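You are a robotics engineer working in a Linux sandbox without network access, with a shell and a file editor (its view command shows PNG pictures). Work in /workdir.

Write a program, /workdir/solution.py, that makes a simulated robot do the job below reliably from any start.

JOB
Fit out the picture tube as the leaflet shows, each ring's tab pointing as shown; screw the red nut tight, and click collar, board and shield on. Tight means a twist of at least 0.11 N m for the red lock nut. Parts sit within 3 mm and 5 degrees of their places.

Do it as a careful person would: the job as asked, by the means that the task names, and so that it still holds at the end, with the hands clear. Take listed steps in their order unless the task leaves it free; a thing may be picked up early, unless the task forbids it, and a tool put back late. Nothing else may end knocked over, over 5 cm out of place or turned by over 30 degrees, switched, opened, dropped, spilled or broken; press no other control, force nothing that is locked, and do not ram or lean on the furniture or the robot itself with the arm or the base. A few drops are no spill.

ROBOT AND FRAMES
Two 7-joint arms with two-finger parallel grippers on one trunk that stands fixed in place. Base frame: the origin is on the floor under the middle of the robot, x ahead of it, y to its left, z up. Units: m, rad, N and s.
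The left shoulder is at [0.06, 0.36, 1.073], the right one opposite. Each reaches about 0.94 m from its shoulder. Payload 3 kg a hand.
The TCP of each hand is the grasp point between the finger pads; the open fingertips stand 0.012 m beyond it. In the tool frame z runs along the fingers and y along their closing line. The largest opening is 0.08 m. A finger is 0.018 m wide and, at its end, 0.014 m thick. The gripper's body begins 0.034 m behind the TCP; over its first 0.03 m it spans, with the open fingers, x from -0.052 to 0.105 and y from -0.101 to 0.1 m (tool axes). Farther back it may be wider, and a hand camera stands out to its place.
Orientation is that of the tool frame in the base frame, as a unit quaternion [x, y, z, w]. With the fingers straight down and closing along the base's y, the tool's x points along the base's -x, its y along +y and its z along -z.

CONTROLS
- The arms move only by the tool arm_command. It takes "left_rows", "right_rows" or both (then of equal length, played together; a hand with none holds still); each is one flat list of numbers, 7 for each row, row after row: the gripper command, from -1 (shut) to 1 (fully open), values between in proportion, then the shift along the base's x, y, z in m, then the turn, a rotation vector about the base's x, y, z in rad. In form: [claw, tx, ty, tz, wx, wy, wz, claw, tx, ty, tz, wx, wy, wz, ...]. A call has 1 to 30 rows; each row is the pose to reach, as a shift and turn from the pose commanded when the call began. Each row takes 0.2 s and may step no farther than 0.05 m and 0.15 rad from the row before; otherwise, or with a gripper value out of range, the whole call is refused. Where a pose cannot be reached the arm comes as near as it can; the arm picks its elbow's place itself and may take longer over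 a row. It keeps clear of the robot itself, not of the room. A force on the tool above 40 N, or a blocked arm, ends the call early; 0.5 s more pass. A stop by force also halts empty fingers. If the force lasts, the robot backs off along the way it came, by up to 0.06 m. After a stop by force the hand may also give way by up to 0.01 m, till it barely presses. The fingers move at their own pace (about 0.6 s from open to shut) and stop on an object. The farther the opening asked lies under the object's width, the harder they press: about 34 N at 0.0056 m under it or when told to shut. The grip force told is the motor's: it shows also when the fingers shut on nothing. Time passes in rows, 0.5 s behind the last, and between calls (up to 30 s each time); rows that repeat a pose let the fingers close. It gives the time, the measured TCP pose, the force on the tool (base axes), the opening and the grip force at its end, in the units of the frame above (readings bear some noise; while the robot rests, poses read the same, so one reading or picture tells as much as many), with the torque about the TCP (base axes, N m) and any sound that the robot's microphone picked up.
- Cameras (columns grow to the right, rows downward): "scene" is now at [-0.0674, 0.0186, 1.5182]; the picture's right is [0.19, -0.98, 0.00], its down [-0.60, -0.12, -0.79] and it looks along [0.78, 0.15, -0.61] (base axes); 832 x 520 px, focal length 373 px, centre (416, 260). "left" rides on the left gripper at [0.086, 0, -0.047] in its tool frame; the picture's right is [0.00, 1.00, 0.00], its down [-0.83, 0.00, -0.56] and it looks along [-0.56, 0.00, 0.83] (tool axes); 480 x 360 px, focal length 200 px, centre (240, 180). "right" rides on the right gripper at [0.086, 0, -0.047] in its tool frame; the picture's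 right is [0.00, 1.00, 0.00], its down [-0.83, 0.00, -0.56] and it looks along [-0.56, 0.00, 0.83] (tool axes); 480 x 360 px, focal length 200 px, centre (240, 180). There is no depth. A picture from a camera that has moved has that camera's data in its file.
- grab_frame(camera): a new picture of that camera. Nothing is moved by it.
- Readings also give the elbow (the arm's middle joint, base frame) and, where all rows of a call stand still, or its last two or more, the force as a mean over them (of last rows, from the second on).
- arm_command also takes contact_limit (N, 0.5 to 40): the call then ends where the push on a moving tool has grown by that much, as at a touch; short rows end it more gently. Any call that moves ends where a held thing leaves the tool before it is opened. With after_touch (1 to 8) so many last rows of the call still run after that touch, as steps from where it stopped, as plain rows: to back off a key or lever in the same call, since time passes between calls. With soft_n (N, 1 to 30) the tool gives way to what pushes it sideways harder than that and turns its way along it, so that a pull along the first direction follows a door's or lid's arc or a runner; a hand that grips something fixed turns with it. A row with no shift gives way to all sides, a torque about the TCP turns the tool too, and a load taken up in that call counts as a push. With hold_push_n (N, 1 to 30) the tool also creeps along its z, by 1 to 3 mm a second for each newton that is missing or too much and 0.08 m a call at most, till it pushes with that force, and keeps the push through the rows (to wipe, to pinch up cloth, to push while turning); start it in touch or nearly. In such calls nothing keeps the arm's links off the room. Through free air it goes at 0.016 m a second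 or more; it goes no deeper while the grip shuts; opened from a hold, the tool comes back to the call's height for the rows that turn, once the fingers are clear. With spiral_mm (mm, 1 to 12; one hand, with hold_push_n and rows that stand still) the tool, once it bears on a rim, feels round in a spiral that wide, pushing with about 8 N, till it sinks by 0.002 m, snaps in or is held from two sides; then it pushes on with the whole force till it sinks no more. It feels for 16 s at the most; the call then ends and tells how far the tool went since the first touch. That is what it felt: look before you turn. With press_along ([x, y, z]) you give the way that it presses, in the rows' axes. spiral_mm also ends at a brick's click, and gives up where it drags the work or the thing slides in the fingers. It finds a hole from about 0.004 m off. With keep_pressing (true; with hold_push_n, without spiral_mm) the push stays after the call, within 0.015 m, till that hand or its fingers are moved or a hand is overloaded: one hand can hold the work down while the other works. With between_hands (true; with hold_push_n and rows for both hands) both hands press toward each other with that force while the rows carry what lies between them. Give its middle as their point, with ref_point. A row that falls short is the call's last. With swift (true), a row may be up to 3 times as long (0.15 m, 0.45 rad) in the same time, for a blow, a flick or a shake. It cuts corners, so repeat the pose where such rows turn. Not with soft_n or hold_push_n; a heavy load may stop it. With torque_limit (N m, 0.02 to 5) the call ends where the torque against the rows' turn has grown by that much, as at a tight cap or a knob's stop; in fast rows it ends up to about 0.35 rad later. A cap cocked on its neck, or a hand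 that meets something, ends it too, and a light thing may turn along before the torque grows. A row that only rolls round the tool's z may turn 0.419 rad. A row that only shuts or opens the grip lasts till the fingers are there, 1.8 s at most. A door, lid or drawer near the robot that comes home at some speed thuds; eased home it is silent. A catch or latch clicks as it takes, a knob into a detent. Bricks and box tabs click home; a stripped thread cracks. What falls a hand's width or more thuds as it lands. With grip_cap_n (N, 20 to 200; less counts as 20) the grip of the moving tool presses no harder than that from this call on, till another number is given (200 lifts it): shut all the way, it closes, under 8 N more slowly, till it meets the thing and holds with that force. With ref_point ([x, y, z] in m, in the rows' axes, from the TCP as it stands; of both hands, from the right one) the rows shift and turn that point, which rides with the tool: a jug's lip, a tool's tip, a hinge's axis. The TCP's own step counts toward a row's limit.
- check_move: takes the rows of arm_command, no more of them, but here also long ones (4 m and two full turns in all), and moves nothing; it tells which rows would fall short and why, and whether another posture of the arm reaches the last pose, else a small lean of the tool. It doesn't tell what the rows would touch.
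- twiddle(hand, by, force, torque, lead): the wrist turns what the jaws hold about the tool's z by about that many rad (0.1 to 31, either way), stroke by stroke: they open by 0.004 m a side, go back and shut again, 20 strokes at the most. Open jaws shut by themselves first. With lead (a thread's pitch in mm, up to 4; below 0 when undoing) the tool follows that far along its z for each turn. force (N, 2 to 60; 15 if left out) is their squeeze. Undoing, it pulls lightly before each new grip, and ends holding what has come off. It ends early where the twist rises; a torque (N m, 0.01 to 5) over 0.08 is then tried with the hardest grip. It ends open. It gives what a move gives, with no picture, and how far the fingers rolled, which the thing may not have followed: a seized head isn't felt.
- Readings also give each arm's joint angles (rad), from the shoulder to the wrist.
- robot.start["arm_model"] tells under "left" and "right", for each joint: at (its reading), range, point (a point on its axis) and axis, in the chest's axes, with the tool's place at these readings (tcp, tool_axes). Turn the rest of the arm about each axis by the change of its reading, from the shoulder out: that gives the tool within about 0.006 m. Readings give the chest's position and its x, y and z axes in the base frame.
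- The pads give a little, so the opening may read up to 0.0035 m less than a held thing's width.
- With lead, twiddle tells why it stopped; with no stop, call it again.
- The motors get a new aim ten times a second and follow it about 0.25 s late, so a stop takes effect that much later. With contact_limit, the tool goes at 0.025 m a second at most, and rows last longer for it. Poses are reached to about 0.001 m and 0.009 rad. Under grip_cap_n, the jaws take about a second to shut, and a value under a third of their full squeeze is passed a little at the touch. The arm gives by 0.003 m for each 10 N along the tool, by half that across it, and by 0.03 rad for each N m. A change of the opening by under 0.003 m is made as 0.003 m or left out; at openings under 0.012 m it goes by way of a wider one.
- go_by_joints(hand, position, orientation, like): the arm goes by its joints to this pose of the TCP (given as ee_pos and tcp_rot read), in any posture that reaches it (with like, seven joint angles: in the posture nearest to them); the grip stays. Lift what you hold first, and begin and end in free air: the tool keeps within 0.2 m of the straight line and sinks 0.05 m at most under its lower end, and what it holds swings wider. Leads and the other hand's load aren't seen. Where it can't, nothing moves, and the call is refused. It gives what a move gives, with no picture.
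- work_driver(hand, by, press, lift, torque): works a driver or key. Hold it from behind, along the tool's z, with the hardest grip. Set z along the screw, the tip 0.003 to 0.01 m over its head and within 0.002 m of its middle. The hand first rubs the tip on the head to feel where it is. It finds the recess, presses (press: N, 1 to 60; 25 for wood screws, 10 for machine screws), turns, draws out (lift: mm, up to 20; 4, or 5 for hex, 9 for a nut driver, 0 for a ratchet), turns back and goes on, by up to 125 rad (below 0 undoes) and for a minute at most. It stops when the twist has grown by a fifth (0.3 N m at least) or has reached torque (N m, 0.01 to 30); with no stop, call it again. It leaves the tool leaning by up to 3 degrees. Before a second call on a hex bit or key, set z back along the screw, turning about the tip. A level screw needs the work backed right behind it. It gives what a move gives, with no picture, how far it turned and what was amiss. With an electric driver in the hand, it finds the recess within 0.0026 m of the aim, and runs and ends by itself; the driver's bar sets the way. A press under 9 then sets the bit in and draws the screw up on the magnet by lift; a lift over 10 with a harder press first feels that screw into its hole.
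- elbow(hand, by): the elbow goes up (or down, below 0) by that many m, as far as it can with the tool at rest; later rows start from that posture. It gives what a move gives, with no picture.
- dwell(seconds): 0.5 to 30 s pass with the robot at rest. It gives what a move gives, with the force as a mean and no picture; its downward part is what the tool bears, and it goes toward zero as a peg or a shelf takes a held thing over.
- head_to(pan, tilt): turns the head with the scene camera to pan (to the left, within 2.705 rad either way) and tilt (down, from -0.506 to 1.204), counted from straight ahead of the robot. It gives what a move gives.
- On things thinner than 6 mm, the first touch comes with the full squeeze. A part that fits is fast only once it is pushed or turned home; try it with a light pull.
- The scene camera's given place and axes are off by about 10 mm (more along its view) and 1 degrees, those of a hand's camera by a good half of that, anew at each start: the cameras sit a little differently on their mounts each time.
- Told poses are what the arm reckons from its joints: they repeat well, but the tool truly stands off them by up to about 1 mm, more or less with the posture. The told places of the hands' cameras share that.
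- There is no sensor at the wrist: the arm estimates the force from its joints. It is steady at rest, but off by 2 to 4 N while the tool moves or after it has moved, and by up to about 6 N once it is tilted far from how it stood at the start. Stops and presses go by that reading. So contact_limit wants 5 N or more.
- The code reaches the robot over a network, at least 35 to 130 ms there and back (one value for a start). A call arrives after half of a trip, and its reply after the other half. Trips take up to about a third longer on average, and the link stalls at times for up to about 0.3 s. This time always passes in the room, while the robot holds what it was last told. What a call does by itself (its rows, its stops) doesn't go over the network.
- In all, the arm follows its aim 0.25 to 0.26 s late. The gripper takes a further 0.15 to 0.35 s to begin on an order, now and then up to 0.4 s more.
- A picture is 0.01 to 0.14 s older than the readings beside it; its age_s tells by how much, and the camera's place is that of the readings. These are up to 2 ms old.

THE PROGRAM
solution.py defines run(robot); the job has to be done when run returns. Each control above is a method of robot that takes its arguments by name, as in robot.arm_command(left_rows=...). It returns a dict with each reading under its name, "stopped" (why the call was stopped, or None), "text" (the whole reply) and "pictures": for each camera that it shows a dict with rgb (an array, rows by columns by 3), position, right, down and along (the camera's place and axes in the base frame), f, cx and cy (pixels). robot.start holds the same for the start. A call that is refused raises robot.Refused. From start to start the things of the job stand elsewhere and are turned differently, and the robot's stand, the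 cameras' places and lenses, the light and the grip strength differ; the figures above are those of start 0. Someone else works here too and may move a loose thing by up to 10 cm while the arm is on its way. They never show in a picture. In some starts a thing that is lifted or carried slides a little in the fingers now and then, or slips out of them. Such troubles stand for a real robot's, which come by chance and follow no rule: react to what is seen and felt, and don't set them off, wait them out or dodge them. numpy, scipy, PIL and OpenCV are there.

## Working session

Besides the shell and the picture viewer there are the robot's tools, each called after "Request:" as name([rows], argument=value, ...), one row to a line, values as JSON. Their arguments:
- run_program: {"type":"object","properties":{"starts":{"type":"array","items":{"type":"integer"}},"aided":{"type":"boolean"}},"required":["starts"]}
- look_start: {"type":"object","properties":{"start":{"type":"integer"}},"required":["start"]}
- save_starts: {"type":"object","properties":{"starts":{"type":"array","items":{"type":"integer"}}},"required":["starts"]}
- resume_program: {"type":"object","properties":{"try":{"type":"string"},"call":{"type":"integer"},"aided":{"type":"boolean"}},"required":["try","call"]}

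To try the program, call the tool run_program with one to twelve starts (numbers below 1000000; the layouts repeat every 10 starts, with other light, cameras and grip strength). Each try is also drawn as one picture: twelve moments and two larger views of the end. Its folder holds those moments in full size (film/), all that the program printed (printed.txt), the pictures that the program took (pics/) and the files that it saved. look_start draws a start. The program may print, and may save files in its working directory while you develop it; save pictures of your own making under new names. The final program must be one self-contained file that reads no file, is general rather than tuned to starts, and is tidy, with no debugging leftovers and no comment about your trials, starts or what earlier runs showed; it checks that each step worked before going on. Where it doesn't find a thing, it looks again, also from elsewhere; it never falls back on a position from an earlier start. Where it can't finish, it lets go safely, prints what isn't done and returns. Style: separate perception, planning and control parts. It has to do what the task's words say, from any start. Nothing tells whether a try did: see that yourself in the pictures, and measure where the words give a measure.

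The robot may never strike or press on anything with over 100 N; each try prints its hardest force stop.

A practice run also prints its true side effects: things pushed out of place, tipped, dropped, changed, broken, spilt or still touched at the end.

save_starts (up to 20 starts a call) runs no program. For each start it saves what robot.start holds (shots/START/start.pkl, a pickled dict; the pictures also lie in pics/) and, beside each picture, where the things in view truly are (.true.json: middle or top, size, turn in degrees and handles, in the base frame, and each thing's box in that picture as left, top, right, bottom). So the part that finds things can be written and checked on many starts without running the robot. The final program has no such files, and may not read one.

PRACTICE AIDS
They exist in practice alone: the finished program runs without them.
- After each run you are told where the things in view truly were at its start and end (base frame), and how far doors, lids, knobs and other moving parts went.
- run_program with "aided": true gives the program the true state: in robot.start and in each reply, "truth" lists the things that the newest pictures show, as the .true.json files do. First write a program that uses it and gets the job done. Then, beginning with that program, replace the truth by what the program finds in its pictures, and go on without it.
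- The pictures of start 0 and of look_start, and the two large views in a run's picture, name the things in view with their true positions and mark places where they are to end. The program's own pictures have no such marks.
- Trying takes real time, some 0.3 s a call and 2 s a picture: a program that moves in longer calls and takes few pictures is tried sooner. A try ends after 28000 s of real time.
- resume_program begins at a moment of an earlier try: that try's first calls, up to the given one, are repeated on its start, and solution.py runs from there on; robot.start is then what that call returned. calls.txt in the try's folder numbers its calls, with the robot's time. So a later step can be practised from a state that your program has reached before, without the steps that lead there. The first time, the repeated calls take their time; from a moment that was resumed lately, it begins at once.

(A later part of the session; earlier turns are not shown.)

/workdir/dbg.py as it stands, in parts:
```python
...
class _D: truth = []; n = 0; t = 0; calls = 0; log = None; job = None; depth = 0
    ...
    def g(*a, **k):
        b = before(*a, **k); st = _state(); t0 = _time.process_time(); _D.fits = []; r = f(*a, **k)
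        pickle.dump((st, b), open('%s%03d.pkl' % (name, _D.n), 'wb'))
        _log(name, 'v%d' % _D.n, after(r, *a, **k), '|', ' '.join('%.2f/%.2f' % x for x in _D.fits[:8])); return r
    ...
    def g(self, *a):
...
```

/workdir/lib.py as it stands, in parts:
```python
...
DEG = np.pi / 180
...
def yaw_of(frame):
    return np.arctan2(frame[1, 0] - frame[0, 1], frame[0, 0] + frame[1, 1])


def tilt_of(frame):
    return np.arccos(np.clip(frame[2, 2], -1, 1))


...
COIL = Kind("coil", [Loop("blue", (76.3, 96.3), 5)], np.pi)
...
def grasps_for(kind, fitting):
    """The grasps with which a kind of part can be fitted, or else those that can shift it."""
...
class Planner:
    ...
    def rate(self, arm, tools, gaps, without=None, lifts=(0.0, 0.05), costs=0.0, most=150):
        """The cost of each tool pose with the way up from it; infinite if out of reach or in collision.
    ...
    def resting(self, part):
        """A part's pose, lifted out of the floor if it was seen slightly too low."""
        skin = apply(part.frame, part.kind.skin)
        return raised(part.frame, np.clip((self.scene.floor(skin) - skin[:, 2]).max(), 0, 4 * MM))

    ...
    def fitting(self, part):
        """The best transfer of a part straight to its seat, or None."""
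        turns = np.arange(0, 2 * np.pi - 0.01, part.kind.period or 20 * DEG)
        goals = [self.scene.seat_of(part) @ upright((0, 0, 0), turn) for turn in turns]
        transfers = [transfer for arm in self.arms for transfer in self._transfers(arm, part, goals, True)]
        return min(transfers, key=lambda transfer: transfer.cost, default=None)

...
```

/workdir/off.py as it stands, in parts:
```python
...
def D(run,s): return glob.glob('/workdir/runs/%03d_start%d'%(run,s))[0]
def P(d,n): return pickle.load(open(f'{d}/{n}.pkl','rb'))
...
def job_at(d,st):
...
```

```bash
cd /workdir && cat dbg.py off.py lg.py mkres.py ed.py
```

```text
# ---- development wrapper (never in the final file) ----
import pickle, time as _time, sys as _sys, traceback as _tb
np.set_printoptions(precision=1, suppress=True, linewidth=200)
_TN = {'tube': 'picture tube', 'coil': 'blue degaussing coil', 'yoke': 'deflection yoke', 'purple ring': 'purple magnet ring', 'green ring': 'green magnet ring', 'yellow ring': 'yellow magnet ring', 'spacer': 'white spacer', 'nut': 'red lock nut', 'collar': 'steel neck collar', 'board': 'brown neck board', 'shield': 'tin shield', 'ring board': 'ring board'}
class _D: truth = []; n = 0; t = 0; calls = 0; log = None; job = None; depth = 0
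def _log(*a):
    if _D.log is None: _D.log = open('log.txt', 'w')
    print('%4.0f c%-3d' % (_D.t, _D.calls) + ' ' * _D.depth, *a, file=_D.log, flush=True)
def _err(kind, frame):
    if frame is None: return 'None'
    T = [t for t in _D.truth or [] if t['name'] == _TN[kind.name]]
    s = '%s y%.0f t%.0f' % (np.round(frame[:3, 3] * 1000, 1).tolist(), yaw_of(frame) / DEG, tilt_of(frame) / DEG)
    if not T: return s
    lo, hi = kind.skin.min(0), kind.skin.max(0); m = (lo + hi) / 2
    if kind.name == 'yoke': m = np.array([0, 0, 0.035])
    if kind.name == 'tube': m = np.array([0, 0, 0.108])
    c = apply(frame, m); t = min(T, key=lambda t: norm(t['centre'] - c))
    return s + ' ERR %s yaw %.0f tilt %d' % ((c - t['centre']) * 1000, wrap(yaw_of(frame) - (t['yaw'] - 90) * DEG, kind.period) / DEG if kind.period else 0, t['tilt'])
_call = Link.call
def _c(self, control, **a):
    r = _call(self, control, **a); _D.calls += 1; _D.t = r.get('time', _D.t)
    if control == 'grab_frame': _D.truth = r.get('truth')
    else:
        h = a.get('hand') or ('left' if 'left_rows' in a else 'right')
        x = [l.split("joints allow a turn about the tool's z of: ")[0][:130] if 'joints allow' not in l or control != 'twiddle' else l[-130:] for l in r['text'].split('\n') if 'joints allow' not in l or control == 'twiddle']
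        x = [l[:130].replace('the force on the tool changed by as much as was asked', 'TOUCH').split('; the commanded')[0] for l in x if not l.startswith(('left_', 'right_', 'time', 'chest', 'head'))]
        o = {k: v for k, v in a.items() if not k.endswith('rows') and k not in ('press_along', 'hand')}
        if x or o: _log(' ', h[0], control[:7], o, np.round(np.array(r[h + '_ee_pos']) * 1000, 1).tolist(), 'F', r[h + '_contact_force'], 'gap', r[h + '_finger_gap'], 'J3', r[h + '_joint angles'][2], x)
    return r
Link.call = _c
_view = Arm.view
def _v(self, picture=None):
    v = _view(self, picture); _D.n += 1; v.n = _D.n
    pickle.dump((dict(rgb=v.rgb, f=v.focal, cx=240., cy=180., position=v.told[:3, 3], right=v.told[:3, 0], down=v.told[:3, 1], along=v.told[:3, 2]), v.hand, v.tool, v.gap, _D.truth), open('v%03d.pkl' % _D.n, 'wb'))
    return v
Arm.view = _v
def _state():
    j = _D.job; sc = j.scene
    return dict(mount=j.calibration.mount, tint=j.calibration.tint, table=(sc.table.frame, sc.table.half), frames=[None if t.frame is None else t.frame.copy() for t in [sc.tube, sc.tray, *sc.parts]], loose=[p in sc.loose for p in sc.parts], lost=[t.lost for t in [sc.tube, sc.tray, *sc.parts]])
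def _wrap(name, before, after):
    f = globals()[name]
    def g(*a, **k):
        b = before(*a, **k); st = _state(); t0 = _time.process_time(); _D.fits = []; r = f(*a, **k)
        pickle.dump((st, b), open('%s%03d.pkl' % (name, _D.n), 'wb'))
        _log(name, 'v%d' % _D.n, after(r, *a, **k), '|', ' '.join('%.2f/%.2f' % x for x in _D.fits[:8])); return r
    globals()[name] = g
_fit = Fit.__init__
def _fi(self, *a, **k): _fit(self, *a, **k); _D.fits.append((self.score, self.support))
Fit.__init__ = _fi; _D.fits = []
_ix = lambda p: _D.job.scene.parts.index(p)
_wrap('confirm', lambda sc, p, vs: (_ix(p), [v.n for v in vs], [v.n for v in p.views]), lambda r, sc, p, vs: '%s %s%s' % (p.kind.name, _err(p.kind, p.frame), ' LOST' * int(p.lost)))
_wrap('held_pose', lambda sc, p, g, v: (_ix(p), g, v.n), lambda r, sc, p, g, v: '%s %s d%s' % (p.kind.name, _err(p.kind, v.tool @ (g if r is None else r)), 'NONE' if r is None else step_between(g, r) / np.repeat([MM, DEG], 3)))
_wrap('track_tube', lambda sc, vs, sl, *a: ([v.n for v in vs], sl), lambda r, sc, *a: _err(sc.tube.kind, sc.tube.frame) + ' LOST' * int(sc.tube.lost))
_wrap('fitted_pose', lambda sc, p, g, vs: (_ix(p), g, [v.n for v in vs]), lambda r, sc, p, g, vs: '%s %s off%s' % (p.kind.name, _err(p.kind, r), '' if r is None else step_between(g, r) / np.repeat([MM, DEG], 3)))
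_wrap('find_things', lambda sc, th, vs, ar: ([v.n for v in vs], (ar.frame, ar.half), [t.kind.name for t in th]), lambda r, sc, th, vs, ar: '; '.join('%s %s' % (t.kind.name, 'LOST' if t.lost else np.round(t.frame[:3, 3] * 1000).astype(int).tolist()) for t in th))
def _step(name):
    f = getattr(Job, name)
    def g(self, *a):
        d = []
        for x in a:
            if isinstance(x, Part): d.append(x.kind.name)
            if isinstance(x, Transfer): d.append('%s yaw %.0f lean %.0f cost %.1f goal %s' % (x.arm.hand, x.grasp.yaw / DEG, x.grasp.lean / DEG, x.cost, np.round(x.goal[:3, 3], 3).tolist()))
            if isinstance(x, Drag): d.append('%s shift %s turn %.0f' % (x.arm.hand, x.shift * 1000, x.turn / DEG))
        if name != 'go': _log(name.upper(), *d)
        _D.depth += 1
        try: return f(self, *a)
        except Failed as e:
            if not hasattr(e, 'seen'): e.seen = 1; _log('FAILED', e); print('%.0f %s: %s' % (_D.t, name, str(e)[:110]))
            raise
        finally: _D.depth -= 1
    setattr(Job, name, g)
for _n in ('go', 'survey', 'find', 'gauge_tube', 'take', 'set_down', 'drag', 'line_up', 'put_on', 'tighten', 'attempt', 'recover', 'approach', 'turn_tab', 'centre'):
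    if hasattr(Job, _n): _step(_n)
_init = Job.__init__
def _i(self, robot): _D.job = self; _init(self, robot); pickle.dump(robot.start, open('start.pkl', 'wb'))
Job.__init__ = _i
_sv = Job.survey
def _s(self):
    _sv(self); sc = self.scene
    pickle.dump(((sc.table.frame, sc.table.half), (sc.clutter.corner, np.float16(sc.clutter.grid)), [(b.frame, b.kind.shape[0].low, b.kind.shape[0].high) for b in sc.fixtures]), open('room.pkl', 'wb'))
Job.survey = _s
_run = run
def run(robot):
    t0 = _time.process_time()
    try: _run(robot)
    except Exception: print(_tb.format_exc()[-900:])
    print('cpu %.0f views %d loose %s' % (_time.process_time() - t0, _D.n, [p.kind.name for p in _D.job.scene.loose]))
"offline replay helpers"
import glob, pickle, numpy as np, lib
from lib import *
from tools import grid, save, up, overlay
np.set_printoptions(precision=2, suppress=True, linewidth=200)
def D(run,s): return glob.glob('/workdir/runs/%03d_start%d'%(run,s))[0]
def P(d,n): return pickle.load(open(f'{d}/{n}.pkl','rb'))
def V(d,n,st=None):
    p,h,tool,gap,truth=P(d,'v%03d'%n); v=View(p,h,tool,gap); v.truth=truth; v.n=n
    if st:
        c=Calibration(); c.mount=st['mount']; c.tint=st['tint']; c.correct(v)
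    return v
class FakeRobot:
    class Refused(Exception): pass
    def __init__(s,d): s.start=P(d,'start')
def job_at(d,st):
    j=Job(FakeRobot(d)); j.calibration.mount=st['mount']; j.calibration.tint=st['tint']
    sc=j.scene=Scene(Area(*st['table'])); j.planner=Planner(sc,j.arms)
    for t,f,l in zip([sc.tube,sc.tray,*sc.parts],st['frames'],st['lost']): t.frame,t.lost=f,l
    for p,l in zip(sc.parts,st['loose']):
        if not l: sc.mount(p)
    try:
        _,(corner,g),fx=P(d,'room'); c=Clutter.__new__(Clutter); c.corner,c.grid=corner,np.float64(g); sc.clutter=c
        sc.fixtures=[Body(Kind('leaflet',[Box(None,*np.c_[lo,hi]/MM)]),f) for f,lo,hi in fx]
    except FileNotFoundError: pass
    return j
TN = {'tube': 'picture tube', 'coil': 'blue degaussing coil', 'yoke': 'deflection yoke', 'purple ring': 'purple magnet ring', 'green ring': 'green magnet ring', 'yellow ring': 'yellow magnet ring', 'spacer': 'white spacer', 'nut': 'red lock nut', 'collar': 'steel neck collar', 'board': 'brown neck board', 'shield': 'tin shield', 'ring board': 'ring board'}
def err(kind,frame,truth):
    T=[t for t in truth or [] if t['name']==TN[kind.name]]
    if not T or frame is None: return np.full(4,np.nan)
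    m={'yoke':np.array([0,0,.035]),'tube':np.array([0,0,.108])}.get(kind.name,(kind.skin.min(0)+kind.skin.max(0))/2)
    c=apply(frame,m); t=min(T,key=lambda t:norm(t['centre']-c))
    return np.r_[(c-t['centre'])*1000, wrap(yaw_of(frame)-(t['yaw']-90)*DEG,kind.period)/DEG if kind.period else 0]
def steps(d,name): return [f.split('/')[-1][:-4] for f in sorted(glob.glob(f'{d}/{name}[0-9]*.pkl'))]
"compact log: only notable lines. usage: lg.py run start [from-pattern] [-a]"
import sys,re,glob,numpy as np
run=int(sys.argv[1]); starts=sys.argv[2].split(',') if len(sys.argv)>2 and sys.argv[2]!='*' else [d.split('start')[1] for d in sorted(glob.glob('runs/%03d_start*'%run))]
pat=sys.argv[3] if len(sys.argv)>3 else ''; full='-a' in sys.argv; lim=int(sys.argv[-1]) if len(sys.argv)>4 and sys.argv[-1].isdigit() else 999
for s in starts:
    print('==',s); on=not pat; n=0
    for l in open('runs/%03d_start%s/log.txt'%(run,s)):
        l=re.sub(r' +',' ',l.rstrip()); on=on or bool(re.search(pat,l))
        if not on: continue
        show=full or bool(re.search('FAILED|RECOVER|LOST|NONE|DRAG|SET_DOWN|FIND|spiral|snap|twiddle|held thing|leant|blocked|NOTE',l))
        m=re.search(r'ERR \[(.*?)\] yaw (\S+)',l)
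        if m:
            e=np.array(m[1].split(),float); show|=np.abs(e).max()>2.2 or abs(float(m[2]))>2.5
        if show and n<lim:
            n+=1; l=l.replace("arm_com ","").replace("'contact_limit': 6","cl").replace("stopped in row","row").replace(" (right hand)","").replace(" (left hand)","")
            print(l[:300 if 'spiral' in l or 'twiddle' in l else 200])
"mkres.py run start state_pickle 'code' -> solution.py that resumes with that state"
import sys,base64,zlib,pickle,subprocess,textwrap
subprocess.run('./mk.sh',shell=True)
from off import *
d=D(int(sys.argv[1]),int(sys.argv[2])); st=P(d,sys.argv[3])[0]; start=P(d,'start')
for p in start['pictures'].values(): p['rgb']=None
start.pop('truth',None)
blob=base64.b64encode(zlib.compress(pickle.dumps((st,start,P(d,'room'))))).decode()
open('solution.py','a').write('''
import base64, zlib
_BLOB = %r
class _Proxy:
    def __init__(s, r, start): s.__dict__.update(r=r, start=start)
    def __getattr__(s, k): return getattr(s.r, k)
def run(robot):
    st, start, (tb, (corner, g), fx) = pickle.loads(zlib.decompress(base64.b64decode(_BLOB)))
    job = Job(_Proxy(robot, start)); job.link.readings = robot.start
    job.calibration.mount, job.calibration.tint = st['mount'], st['tint']
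    sc = job.scene = Scene(Area(*st['table'])); job.planner = Planner(sc, job.arms); parts = sc.parts
    for t, f, l in zip([sc.tube, sc.tray, *sc.parts], st['frames'], st['lost']): t.frame, t.lost = f, l
    for p, l in zip(sc.parts, st['loose']):
        if not l: sc.mount(p)
    c = Clutter.__new__(Clutter); c.corner, c.grid = corner, np.float64(g); sc.clutter = c
    sc.fixtures = [Body(Kind('leaflet', [Box(None, *np.c_[lo, hi] / MM)]), f) for f, lo, hi in fx]
    for a in job.arms: a.aim, a.opening = a.tool, a.gap
    def do(*ix):
        for i in ix:
            t = job.persist(job.attempt, parts[i], 4)
            if t: raise t
            sc.mount(parts[i])
    try:
%s
    except Exception: print(_tb.format_exc()[-900:])
    job.withdraw()
''' % (blob,textwrap.indent(sys.argv[4],' '*8)))
def sub(p,*pairs):
    p='/workdir/'+(p if '.' in p else __import__('glob').glob('/workdir/src/'+p+'*')[0][9:]); s=open(p).read()
    for a,b in pairs:
        if isinstance(a,tuple): a=s[s.index(a[0]):s.index(a[1],s.index(a[0]))] if a[1] else s[s.index(a[0]):]
        assert s.count(a)==1,(p,a,s.count(a)); s=s.replace(a,b)
    open(p,'w').write(s)
```

```bash
cd /workdir && cat src/10_geometry.py src/32_fit.py
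```

```text
# ======================================================================================
# Geometry
# ======================================================================================

def pose(position=(0, 0, 0), turn=(0, 0, 0)):
    """The pose at `position`, turned by the rotation vector `turn`."""
    result = np.eye(4)
    result[:3, :3] = cv2.Rodrigues(np.array(turn, float))[0]
    result[:3, 3] = position
    return result


def upright(position, yaw=0.0):
    return pose(position, UP * yaw)


def shifted(frame, shift):
    result = frame.copy()
    result[..., :3, 3] += shift
    return result


def raised(frame, height):
    return shifted(frame, np.multiply.outer(height, UP))


def placed_at(frame, position):
    return shifted(frame, position - frame[:3, 3])


def nudged(frame, step):
    """`frame` shifted by step[:3] and turned about its origin by step[3:], in outer axes."""
    return placed_at(pose(turn=step[3:]) @ frame, frame[:3, 3] + step[:3])


def step_between(start, end):
    """The step for which nudged(start, step) is `end`."""
    turn = Rotation.from_matrix(end[:3, :3] @ start[:3, :3].T).as_rotvec()
    return np.r_[end[:3, 3] - start[:3, 3], turn]


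def close(first, second, distance, angle):
    step = step_between(first, second)
    return norm(step[:3]) < distance and norm(step[3:]) < angle


def inverse(frame):
    return np.linalg.inv(frame)


def apply(frame, points):
    return points @ frame[:3, :3].T + frame[:3, 3]


def norm(vectors):
    return np.linalg.norm(vectors, axis=-1)


def unit(vectors):
    return vectors / np.maximum(norm(vectors), 1e-12)[..., None]


def heading(bearing):
    """The level unit vector with that bearing."""
    return np.stack([np.cos(bearing), np.sin(bearing), 0 * bearing], -1)


def wrap(angle, period=2 * np.pi):
    return (angle + period / 2) % period - period / 2


def yaw_of(frame):
    return np.arctan2(frame[1, 0] - frame[0, 1], frame[0, 0] + frame[1, 1])


def tilt_of(frame):
    return np.arccos(np.clip(frame[2, 2], -1, 1))


def tool_pose(position, yaw=0.0, lean=(0.0, 0.0)):
    """A hand that points down with its camera toward -x, leant about x and y, then turned by `yaw`."""
    return upright(position, yaw) @ pose(turn=(*lean, 0)) @ pose(turn=(0, np.pi, 0))


def yaw_and_lean(tool):
    """The arguments with which tool_pose gives the orientation of `tool`."""
    hand = tool @ pose(turn=(0, np.pi, 0))
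    yaw = yaw_of(hand)
    return yaw, Rotation.from_matrix((upright((0, 0, 0), -yaw) @ hand)[:3, :3]).as_rotvec()[:2]


def spread(low, high, spacing):
    """The middles of equal pieces, about `spacing` long, of the range from low to high."""
    count = max(1, int(round((high - low) / spacing)))
    return low + (np.arange(count) + 0.5) * (high - low) / count


class Box:
    """A block with the given x, y and z ranges in mm, turned by `yaw` about the z axis."""

    def __init__(self, colour, x, y, z, yaw=0.0, sharp=True):
        self.colour, self.sharp = colour, sharp
        self.low, self.high = np.array([x, y, z], float).T * MM
        self.axes = upright((0, 0, 0), yaw)[:3, :3]

    def distance(self, points):
        points = points @ self.axes
        beyond = np.maximum(self.low - points, points - self.high)
        return norm(np.maximum(beyond, 0)) + np.minimum(beyond.max(-1), 0)

    def hit(self, origins, rays):
        """How far each ray goes till it meets the solid (infinite where it misses)."""
        origins, rays = origins @ self.axes, rays @ self.axes + 1e-12
        first, second = (self.low - origins) / rays, (self.high - origins) / rays
        enter, leave = np.minimum(first, second).max(-1), np.maximum(first, second).min(-1)
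        return np.where((enter < leave) & (enter > 0), enter, np.inf)

    def edges(self, eye, spacing):
        """Points and directions of the lines that may show as edges from `eye`."""
        points, directions = [], []
        for axis in range(3):
            others = [a for a in range(3) if a != axis]
            along = spread(self.low[axis], self.high[axis], spacing)
            for corner in itertools.product(*[(self.low[a], self.high[a]) for a in others]):
                line = np.empty((len(along), 3))
                line[:, axis], line[:, others] = along, corner
                points.append(line)
                directions.append(np.tile(np.eye(3)[axis], (len(along), 1)))
        return np.concatenate(points) @ self.axes.T, np.concatenate(directions) @ self.axes.T


class Cone:
    """An upright cylinder or cut cone, maybe with a bore; sizes in mm."""

    def __init__(self, colour, radius, z, bore=0.0, at=(0, 0), sharp=True):
        self.colour, self.sharp = colour, sharp
        self.radii, self.heights = np.broadcast_to(radius, 2) * MM, np.array(z) * MM
        self.bore, self.middle = bore * MM, np.array([*at, 0]) * MM
        self.slope = np.diff(self.radii)[0] / np.diff(self.heights)[0]

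    def _radius(self, z):
        return self.radii[0] + self.slope * (z - self.heights[0])

    def distance(self, points):
        points = points - self.middle
        radial, z = norm(points[..., :2]), points[..., 2]
        foot = np.clip(z + (radial - self._radius(z)) * self.slope / (1 + self.slope ** 2), *self.heights)
        side = np.hypot(radial - self._radius(foot), z - foot)
        ends = [np.hypot(np.maximum(radial - r, 0), z - height) for r, height in zip(self.radii, self.heights)]
        inside = (radial < self._radius(z)) & (self.heights[0] < z) & (z < self.heights[1])
        return np.minimum(side, np.minimum(*ends)) * np.where(inside, -1, 1)

    @staticmethod
    def _within(origins, rays, radius, growth):
        """The stretch of each ray that lies within a radius that grows along it."""
        a = (rays[..., :2] ** 2).sum(-1) - growth ** 2 + 1e-12
        b = (origins[..., :2] * rays[..., :2]).sum(-1) - radius * growth
        c = (origins[..., :2] ** 2).sum(-1) - radius ** 2
        root = np.sqrt(np.maximum(b * b - a * c, 0)) / np.abs(a)
        near, far = -b / a - root, -b / a + root
        return (np.where(a > 0, near, np.where(growth > 0, far, -np.inf)),
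                np.where(a > 0, far, np.where(growth > 0, np.inf, near)))

    def hit(self, origins, rays):
        origins, rise = origins - self.middle, rays[..., 2] + 1e-12
        first, second = ((height - origins[..., 2]) / rise for height in self.heights)
        enter, leave = self._within(origins, rays, self._radius(origins[..., 2]), self.slope * rise)
        enter, leave = np.maximum(enter, np.minimum(first, second)), np.minimum(leave, np.maximum(first, second))
        if self.bore:
            hole, wall = self._within(origins, rays, self.bore, 0.0)
            enter = np.where((hole < enter) & (enter < wall), wall, enter)
        return np.where((enter < leave) & (enter > 0), enter, np.inf)

    def edges(self, eye, spacing):
        points, directions = [], []
        circles = list(zip(self.radii, self.heights)) + [(self.bore, z) for z in self.heights if self.bore]
        for radius, z in circles:
            angles = spread(0, 2 * np.pi, spacing / radius)
            outward = heading(angles)
            points.append(outward * radius + UP * z)
            directions.append(np.cross(UP, outward))
        eye = eye - self.middle
        cosine = self._radius(eye[2]) / max(norm(eye[:2]), 1e-9)
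        if abs(cosine) < 1:
            z = spread(*self.heights, spacing)
            for angle in np.arctan2(eye[1], eye[0]) + np.arccos(cosine) * np.array([-1, 1]):
                outward = heading(angle)
                points.append(np.outer(self._radius(z), outward) + np.outer(z, UP))
                directions.append(np.tile(unit(UP + self.slope * outward), (len(z), 1)))
        return np.concatenate(points) + self.middle, np.concatenate(directions)


class Loop:
    """A level loop of round wire in the shape of a rounded rectangle; sizes in mm."""

    POWER = 5

    def __init__(self, colour, half_sizes, radius):
        self.colour, self.sharp = colour, True
        self.half, self.radius = np.array(half_sizes) * MM, radius * MM

    def _across(self, points):
        """The level offset of points from the wire's middle line, and the way outward."""
        scaled = points[..., :2] / self.half + 1e-9
        size = (np.abs(scaled) ** self.POWER).sum(-1, keepdims=True) ** (1 / self.POWER)
        slope = np.sign(scaled) * np.abs(scaled / size) ** (self.POWER - 1) / self.half
        return (size[..., 0] - 1) / norm(slope), unit(slope)

    def line(self, angles):
        """Points of the middle line at the given bearings, and the wire's direction there."""
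        ways = np.c_[np.cos(angles), np.sin(angles)]
        points = ways / (np.abs(ways / self.half) ** self.POWER).sum(1, keepdims=True) ** (1 / self.POWER)
        outward = np.c_[self._across(points)[1], np.zeros(len(ways))]
        return np.c_[points, np.full(len(ways), self.radius)], np.cross(UP, outward)

    def distance(self, points):
        return np.hypot(self._across(points)[0], points[..., 2] - self.radius) - self.radius

    def hit(self, origins, rays):
        reach = (self.radius - origins[..., 2]) / (rays[..., 2] + 1e-12)
        offset, outward = self._across(origins + reach[..., None] * rays)
        steepness = np.abs(rays[..., 2]) / np.hypot(rays[..., 2], (rays[..., :2] * outward).sum(-1))
        return np.where((np.abs(offset) * steepness < self.radius) & (reach > 0), reach, np.inf)

    def edges(self, eye, spacing):
        points, directions = self.line(spread(0, 2 * np.pi, spacing / self.half.mean()))
        side = unit(np.cross(directions, points - eye)) * self.radius
        return np.r_[points + side, points - side], np.r_[directions, directions]


class Moved:
    """A solid put at another pose."""

    def __init__(self, solid, frame):
        self.colour, self.sharp = solid.colour, solid.sharp
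        self.solid, self.frame, self.back = solid, frame, inverse(frame)

    def distance(self, points):
        return self.solid.distance(apply(self.back, points))

    def hit(self, origins, rays):
        return self.solid.hit(apply(self.back, origins), rays @ self.frame[:3, :3])

    def edges(self, eye, spacing):
        points, directions = self.solid.edges(apply(self.back, eye), spacing)
        return apply(self.frame, points), directions @ self.back[:3, :3]


class Kind:
    """One sort of thing.  Its frame lies at the middle of its underside, with x to its front."""

    def __init__(self, name, shape, period=2 * np.pi, mistakes=()):
        self.name, self.shape = name, shape
        self.period = period  # the turn after which it looks the same; 0 for a round thing
        self.mistakes = mistakes  # turns after which it looks nearly the same
        self.skin = np.concatenate([solid.edges(UP, 6 * MM)[0] for solid in shape])
        self.radius = norm(self.skin[:, :2]).max()
        self.bottom, self.height = self.skin[:, 2].min(), self.skin[:, 2].max()


class Body:
    """A thing of some kind at some pose."""

    def __init__(self, kind, frame):
        self.kind, self.frame = kind, frame

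    def distance(self, points, reach=np.inf):
        """The distance of points from the body; beyond `reach`, a lower bound of it."""
        local = apply(inverse(self.frame), points)
        distances = np.max([norm(local[:, :2]) - self.kind.radius, local[:, 2] - self.kind.height,
                            self.kind.bottom - local[:, 2]], 0)
        near = distances < reach
        if near.any():
            distances[near] = np.min([solid.distance(local[near]) for solid in self.kind.shape], 0)
        return distances


def cast(bodies, eye, rays):
    """How far each ray from `eye` goes, the number of the solid it meets (-1: none), and the solids."""
    reach, index, solids = np.full(len(rays), 1e6), np.full(len(rays), -1), []
    for body in bodies:
        kind, origin, local = body.kind, apply(inverse(body.frame), eye), rays @ body.frame[:3, :3]
        middle, half = (kind.height + kind.bottom) / 2, (kind.height - kind.bottom) / 2
        near = np.flatnonzero(norm(np.cross(local, origin - middle * UP)) < 1.05 * np.hypot(kind.radius, half))
        for number, solid in enumerate(kind.shape if len(near) else ()):
            hits = solid.hit(origin, local[near])
            first = hits < reach[near]
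            reach[near[first]], index[near[first]] = hits[first], len(solids) + number
        solids += kind.shape
    return reach, index, solids


def colour_samples(kind, frame, eye, rays, cell, others=()):
    """What a grid of rays would show of a part, as {colour: (points, weights)}.

    The points are in the part's frame.  Those of a colour weigh positive, those just beside
    it negative, so that a perfect match sums to 1.  `cell` is the grid's pitch at the part.
    """
    reach, index, solids = cast([Body(kind, frame), *others], eye, rays.reshape(-1, 3))
    reach, index = reach.reshape(rays.shape[:2]), index.reshape(rays.shape[:2])
    own = (index >= 0) & (index < len(kind.shape))
    names = [solid.colour for solid in solids] + ["nothing"]
    found = {}
    for colour in sorted({solid.colour for solid in kind.shape} - {None}):
        inside = own & np.array([name == colour for name in names])[index]
        if inside.sum() < 4:
            continue
        gap, nearest = ndimage.distance_transform_edt(~inside, return_indices=True)
        differs = np.array([name is not None and not alike(name, colour) for name in names])[index]
        beside = differs & (gap * cell < max(3.5 * MM, 0.06 * kind.radius, 1.5 * cell))
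        depth = np.where(own, reach, reach[tuple(nearest)])
        points, weights = [], []
        for cells, sign in ((inside, 1), (beside, -1)):
            chosen = np.flatnonzero(cells)
            chosen = chosen[np.random.default_rng(0).permutation(len(chosen))[:120]]
            points.append(eye + rays.reshape(-1, 3)[chosen] * depth.ravel()[chosen, None])
            weights.append(np.full(len(chosen), sign * inside.sum() ** 0.33 / max(len(chosen), 20)))
        found[colour] = (apply(inverse(frame), np.concatenate(points)), np.concatenate(weights))
    total = sum(weights[weights > 0].sum() for _, weights in found.values())
    return {colour: (points, weights / total) for colour, (points, weights) in found.items()}


class Template:
    """The colours that a view should show of a part at about a given pose."""

    def __init__(self, kind, frame, view, others=()):
        self.view, self.samples = view, {}
        pixels, depth = view.project(apply(frame, kind.skin))
        scale = view.focal / max(np.median(depth), 0.03)
        low = np.maximum(pixels.min(0) - 5 * MM * scale, 0)
        high = np.minimum(pixels.max(0) + 5 * MM * scale, view.rgb.shape[1::-1])
        inside = ((pixels >= low) & (pixels <= high)).all(1).mean()
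        self.size = 0.0
        if (high - low).min() > 4 and inside > 0:
            pitch = max((high - low).max() / 70, 0.7)
            grid = np.dstack(np.meshgrid(*[np.arange(a, b, pitch) for a, b in zip(low, high)]))
            others = [*others, view.body]
            self.samples = colour_samples(kind, frame, view.eye, view.rays(grid), pitch / scale, others)
            self.size = scale * inside ** 2 * bool(self.samples)

    def scores(self, frames):
        """How well the picture fits the part at each of these poses (1: perfectly)."""
        total = np.zeros(len(frames))
        local = (inverse(self.view.camera) @ frames)[:, :3].astype(np.float32)
        for colour, (points, weights) in self.samples.items():
            seen = np.float32(np.c_[points, np.ones(len(points))]) @ local.transpose(0, 2, 1)
            pixels = seen[..., :2] * (self.view.focal / np.maximum(seen[..., 2:], 1e-3)) + self.view.centre
            total += sample(self.view.colour(colour), pixels) @ weights
        return total


def colour_scores(templates, frames):
    sizes = np.array([template.size for template in templates])
    return sizes @ [template.scores(frames) for template in templates] / max(sizes.sum(), 1e-9)


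def visible_edges(kind, frame, view, others):
    """The edges of a part that a view should show: points and directions in the part's
    frame, and the colours on their two sides (None where unknown or the same)."""
    eye = apply(inverse(frame), view.eye)
    spacing = max(2 * norm(eye) / view.focal, kind.radius / 40)
    edges = [(*solid.edges(eye, spacing), number) for number, solid in enumerate(kind.shape) if solid.sharp]
    points, directions = (np.concatenate([edge[k] for edge in edges]) for k in (0, 1))
    owner = np.concatenate([np.full(len(edge[0]), edge[2]) for edge in edges])
    pixels, across = edge_pixels(view, frame, points, directions)
    keep = ((pixels > 6) & (pixels < np.subtract(view.rgb.shape[1::-1], 7))).all(1)
    points, directions, owner, pixels, across = (a[keep] for a in (points, directions, owner, pixels, across))
    bodies = [Body(kind, frame), *others, view.body]
    rays = view.rays(np.concatenate([pixels + shift * across for shift in (-0.3, 0.3, -3, 3)]))
    reach, index, solids = cast(bodies, view.eye, rays)
    behind, index = reach.reshape(4, -1) - norm(apply(frame, points) - view.eye), index.reshape(4, -1)
    mine = index[:2] == owner
    outline = (mine[0] != mine[1]) & (np.where(mine[0], behind[1], behind[0]) > -1.5 * MM)
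    crease = mine.all(0) & (behind[:2].max(0) > -0.6 * MM)
    names = np.array([solid.colour for solid in solids] + [None], object)
    at_hand = (index >= len(solids) - len(view.body.kind.shape)).any(0)
    keep = (outline | crease) & ~at_hand
    sides = names[index[:2, keep]]
    sides[:, [alike(*pair) for pair in sides.T]] = None
    return points[keep], directions[keep], sides


def edge_pixels(view, frame, points, directions):
    """Where edge points lie in a view, and the unit steps across the edges there."""
    pixels = view.project(apply(frame, points))[0]
    along = unit(view.project(apply(frame, points + 0.1 * MM * directions))[0] - pixels)
    return pixels, np.c_[-along[:, 1], along[:, 0]]


def match_edges(view, pixels, across, sides, slack):
    """How far across each edge the picture's edge lies, and how clear that is (0 to 1)."""
    offsets = np.arange(-2.5 * slack - 2, 2.5 * slack + 2.1, 0.5)
    line = pixels[:, None] + offsets[:, None] * across[:, None]
    colours = sample(view.smooth, line)
    slope = norm(colours[:, 2:] - colours[:, :-2])[:, 1:-1]
    change = np.zeros(line.shape[:2])
    for colour in set(sides.ravel()) - {None}:
        sign = (sides[1] == colour) * 1.0 - (sides[0] == colour)
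        change += sign[:, None] * sample(view.colour(colour), line)
    known = (sides != None).any(0)[:, None]  # noqa: E711
    expected = np.where(known, np.clip(0.3 + 1.5 * (change[:, 4:] - change[:, :-4]), 0, 1), 0.5)
    offsets = offsets[2:-2]
    peak = (slope[:, 1:-1] >= slope[:, 2:]) & (slope[:, 1:-1] > slope[:, :-2])
    clear = (slope / (slope + 0.08) * expected)[:, 1:-1] * peak
    best = (clear * np.exp(-0.5 * (offsets[1:-1] / slack) ** 2)).argmax(1)
    rows = np.arange(len(best))
    before, top, after = (slope[rows, best + k] for k in range(3))
    fine = 0.25 * (before - after) / np.minimum(before - 2 * top + after, -1e-6)
    return offsets[best + 1] + np.clip(fine, -0.25, 0.25), clear[rows, best]


def best_turn(kind, frame, views, others, span):
    """The turn about its axis, within `span`, at which a round part's blocks lie best on the pictures' edges."""
    blocks, body = (Kind(kind.name, [solid for solid in kind.shape if isinstance(solid, sort)]) for sort in (Box, Cone))
    turns = np.arange(-span, span, 0.4 * DEG)
    scores = -(turns / span) ** 2
    for view in views:
        points, directions, _ = visible_edges(blocks, frame, view, [Body(body, frame), *others])
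        for number, turn in enumerate(turns if len(points) else ()):
            pixels, across = edge_pixels(view, frame @ upright((0, 0, 0), turn), points, directions)
            steps = np.array([across, across[:, ::-1] * (-1, 1)])
            slope, other_way = norm(sample(view.smooth, pixels + steps) - sample(view.smooth, pixels - steps))
            scores[number] += (np.maximum(slope - other_way, 0) / (slope + 0.08)).sum()
    return turns[ndimage.gaussian_filter1d(scores, 1).argmax()]


class Fit:
    """Finds the pose of a part in some views, near a guess.

    `doubt` holds the guess's likely error along and about the axes of the pose `pivot` (else
    the base's axes through the part); `others` are bodies that may hide the part.
    Results: frame, score (colours), support (edges).  A part that `mirrors` its surroundings
    is judged by its edges alone.
    """

    def __init__(self, kind, views, guess, doubt, pivot=None, others=(), search=True, mirrors=False):
        self.kind, self.views, self.guess, self.others = kind, views, guess, list(others)
        pivot = pose(guess[:3, 3]) if pivot is None else pivot
        self.basis = np.kron(np.eye(2), pivot[:3, :3]) * doubt
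        self.basis[:3, 3:] = np.cross(self.basis[3:, 3:].T, guess[:3, 3] - pivot[:3, 3]).T
        self.frame, self.support, self.error = guess, 0.0, np.array(doubt)
        if search:
            self._search()
        for slack in (2.0, 1.2, 0.8):
            self._snap(slack)
            if kind is YOKE and slack == 2.0:
                self._turn()
        self.score = 0.5 if mirrors else colour_scores(self._templates(), self.frame[None])[0]
        self.merit = self.score + self.support
        self.good = self.score > 0.2 and self.support > 0.5

    def _templates(self):
        return [Template(self.kind, self.frame, view, self.others) for view in self.views]

    def _search(self):
        """A narrowing random search for the pose at which the colours fit best."""
        random, middle, width = np.random.default_rng(0), np.zeros(6), np.full(6, 1.2)
        for round_number in range(6):
            if round_number % 3 == 0:
                templates = self._templates()
            tries = middle + width * np.r_[np.zeros((1, 6)), random.normal(size=(250, 6))]
            steps = tries @ self.basis.T
            frames = np.tile(self.guess, (len(steps), 1, 1))
            frames[:, :3, :3] = Rotation.from_rotvec(steps[:, 3:]).as_matrix() @ self.guess[:3, :3]
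            frames[:, :3, 3] += steps[:, :3]
            order = np.argsort(0.004 * (tries ** 2).sum(1) - colour_scores(templates, frames))
            middle, width = tries[order[0]], 0.45 * width + 0.3 * tries[order[:12]].std(0)
            self.frame = frames[order[0]]

    def _turn(self):
        """Finds the turn of a part that shows it only by a few small blocks."""
        turn = upright((0, 0, 0), best_turn(self.kind, self.frame, self.views, self.others, 15 * DEG))
        self.frame = self.frame @ turn
        self.guess = self.guess @ upright((0, 0, 0), yaw_of(inverse(self.guess) @ self.frame))

    def _snap(self, slack):
        """Gauss-Newton steps that lay the part's edges on those in the pictures."""
        edges = [(view, *visible_edges(self.kind, self.frame, view, self.others)) for view in self.views]
        edges = [edge for edge in edges if len(edge[1]) > 8]
        prior = np.linalg.inv(self.basis @ self.basis.T)
        for _ in range(4 if edges else 0):
            system, pull, agree = prior.copy(), prior @ step_between(self.frame, self.guess), []
            for view, points, directions, sides in edges:
                pixels, across = edge_pixels(view, self.frame, points, directions)
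                miss, clear = match_edges(view, pixels, across, sides, slack)
                world = apply(self.frame, points)
                slope = np.c_[across, -(across * (pixels - view.centre)).sum(1) / view.focal]
                slope = slope @ view.camera[:3, :3].T * view.focal / view.project(world)[1][:, None]
                slope = np.c_[slope, np.cross(world - self.frame[:3, 3], slope)]
                weight = clear / (1 + (miss / (0.6 * slack)) ** 2) ** 2 * min(1, 150 / len(miss)) / 0.7 ** 2
                system += slope.T @ (slope * weight[:, None])
                pull += slope.T @ (weight * miss)
                agree.append((clear > 0.15) & (np.abs(miss) < 1))
            self.frame = nudged(self.frame, np.linalg.solve(system, pull))
            self.support = np.concatenate(agree).mean()
            self.error = np.sqrt(np.diag(np.linalg.inv(system)))
```

```bash
cd /workdir && python3 lg.py 22 20,24,26 '' -a 22 | cut -c1-330
```

```text
== 20
 0 c0 SURVEY
 38 c26 find_things v14 tube [694, 164, 860]; coil [703, 435, 860]; yoke [663, 474, 868]; purple ring [692, -18, 876]; spacer [760, -152, 877]; green ring [692, -85, 875]; spacer [760, -19, 877]; yell
 38 c26 GAUGE_TUBE
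 67 c32 track_tube v17 [694.5, 163.8, 860.6] y-165 t0 ERR [-0.6 -0.2 0.6] yaw 1 tilt 0 | 0.62/0.87
 67 c32 ATTEMPT coil
 67 c32 APPROACH yoke
 67 c32 APPROACH yoke
 67 c32 APPROACH yoke
 67 c32 APPROACH yoke
 67 c32 APPROACH coil
 67 c32 APPROACH coil
 67 c32 FAILED the coil is out of reach
 67 c32 RECOVER
 70 c33 ATTEMPT coil
 70 c33 APPROACH yoke
 70 c33 APPROACH yoke
 70 c33 APPROACH yoke
 70 c33 APPROACH yoke
 70 c33 APPROACH coil
 70 c33 APPROACH coil
 70 c33 FAILED the coil is out of reach
 70 c33 RECOVER
== 24
 0 c0 SURVEY
 36 c26 find_things v14 tube [671, 167, 860]; coil [698, 436, 860]; yoke [630, 420, 868]; purple ring [692, -32, 876]; spacer [773, -158, 877]; green ring [699, -98, 876]; spacer [766, -92, 877]; yell
 36 c26 GAUGE_TUBE
 62 c32 track_tube v17 [670.8, 166.8, 860.8] y15 t0 ERR [-0.2 -0.1 0.8] yaw -0 tilt 0 | 0.57/0.93
 62 c32 ATTEMPT coil
 62 c32 APPROACH yoke
 62 c32 APPROACH yoke
 62 c32 APPROACH yoke
 62 c32 APPROACH yoke
 62 c32 APPROACH coil
 62 c32 APPROACH coil
 62 c32 FAILED the coil is out of reach
 62 c32 RECOVER
 66 c33 ATTEMPT coil
 66 c33 APPROACH yoke
 66 c33 APPROACH yoke
 66 c33 APPROACH yoke
 66 c33 APPROACH yoke
 66 c33 APPROACH coil
 66 c33 APPROACH coil
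 66 c33 FAILED the coil is out of reach
 66 c33 RECOVER
== 26
 0 c0 SURVEY
 37 c26 find_things v14 tube [651, 150, 860]; coil [667, 398, 859]; yoke [647, 471, 869]; purple ring [655, -37, 875]; spacer [728, -168, 876]; green ring [657, -104, 874]; spacer [725, -101, 876]; ye
 37 c26 GAUGE_TUBE
 64 c32 track_tube v17 [650.6, 150.3, 860.5] y-174 t0 ERR [-1.3 0.2 0.5] yaw 1 tilt 0 | 0.62/0.87
 64 c32 ATTEMPT coil
 64 c32 APPROACH yoke
 64 c32 APPROACH yoke
 64 c32 APPROACH yoke
 64 c32 APPROACH yoke
 64 c32 APPROACH coil
 64 c32 APPROACH coil
 64 c32 FAILED the coil is out of reach
 64 c32 RECOVER
 67 c33 ATTEMPT coil
 67 c33 APPROACH yoke
 67 c33 APPROACH yoke
 67 c33 APPROACH yoke
 67 c33 APPROACH yoke
 67 c33 APPROACH coil
 67 c33 APPROACH coil
 67 c33 FAILED the coil is out of reach
 67 c33 RECOVER
```

```bash
cd /workdir && cat > t.py <<'E'
from off import *
import time
for s in (20,24,26,22):
    d=D(22,s); st=P(d,'track_tube017')[0]; j=job_at(d,st); sc=j.scene; pl=j.planner
    coil,yoke=sc.parts[:2]
    print(s,'coil',coil.frame[:3,3],yaw_of(coil.frame)/DEG,tilt_of(coil.frame)/DEG,'yoke',yoke.frame[:3,3], 'table',sc.table.level, 'tube z',sc.tube.frame[2,3])
    sc.table.frame[2,3]=0.8606
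    f=yoke.frame; yoke.frame=None
    for arm in j.arms:
        frame=pl.resting(coil); gr=grasps_for(COIL,True)
        c=pl.rate(arm,[frame@g.approach for g in gr],[g.opening for g in gr],coil,costs=[g.cost for g in gr])
        print(arm.hand,c, frame[2,3])
    print(pl.fitting(coil))
    yoke.frame=f
E
OMP_NUM_THREADS=1 python3 t.py
```

```text
20 coil [0.7  0.43 0.86] 98.71660745007476 0.039050102973638784 yoke [0.66 0.47 0.87] table 0.8604945045858736 tube z 0.86038553140985
left [inf inf inf inf inf inf inf inf inf inf inf inf inf inf inf inf inf inf inf inf inf inf inf inf] 0.8598199559701516
right [inf inf inf inf inf inf inf inf inf inf inf inf inf inf inf inf inf inf inf inf inf inf inf inf] 0.8598199559701516
None
24 coil [0.7  0.44 0.86] 102.50740568674331 0.07995018517987446 yoke [0.63 0.42 0.87] table 0.8598327058986694 tube z 0.8604887731786628
left [ inf  inf  inf  inf  inf  inf  inf  inf  inf  inf 0.   0.    inf  inf 0.   0.   1.56 1.56 1.55  inf  inf  inf  inf  inf] 0.859946397286726
right [inf inf inf inf inf inf inf inf inf inf inf inf inf inf inf inf inf inf inf inf inf inf inf inf] 0.859946397286726
<lib.Transfer object at 0x7f6e6cf90050>
26 coil [0.67 0.4  0.86] 93.19886999194418 0.0035896877172846274 yoke [0.65 0.47 0.87] table 0.8616536049258442 tube z 0.8596080734298214
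left [inf inf inf inf inf inf inf inf inf inf inf inf inf inf inf inf inf inf inf inf inf inf inf inf] 0.8592775328259538
right [inf inf inf inf inf inf inf inf inf inf inf inf inf inf inf inf inf inf inf inf inf inf inf inf] 0.8592775328259538
None
22 coil [0.71 0.4  0.86] 68.36819742055006 0.07881214784490993 yoke [0.64 0.46 0.87] table 0.8618165048228209 tube z 0.8604046767850972
left [ inf 0.    inf  inf  inf 0.    inf  inf 0.02  inf  inf  inf 0.03  inf  inf  inf 1.52 1.52 1.56 1.56  inf 1.5  1.5  1.5 ] 0.8607178714285548
right [inf inf inf inf inf inf inf inf inf inf inf inf inf inf inf inf inf inf inf inf inf inf inf inf] 0.8607178714285548
<lib.Transfer object at 0x7f6e6d16f5c0>
```

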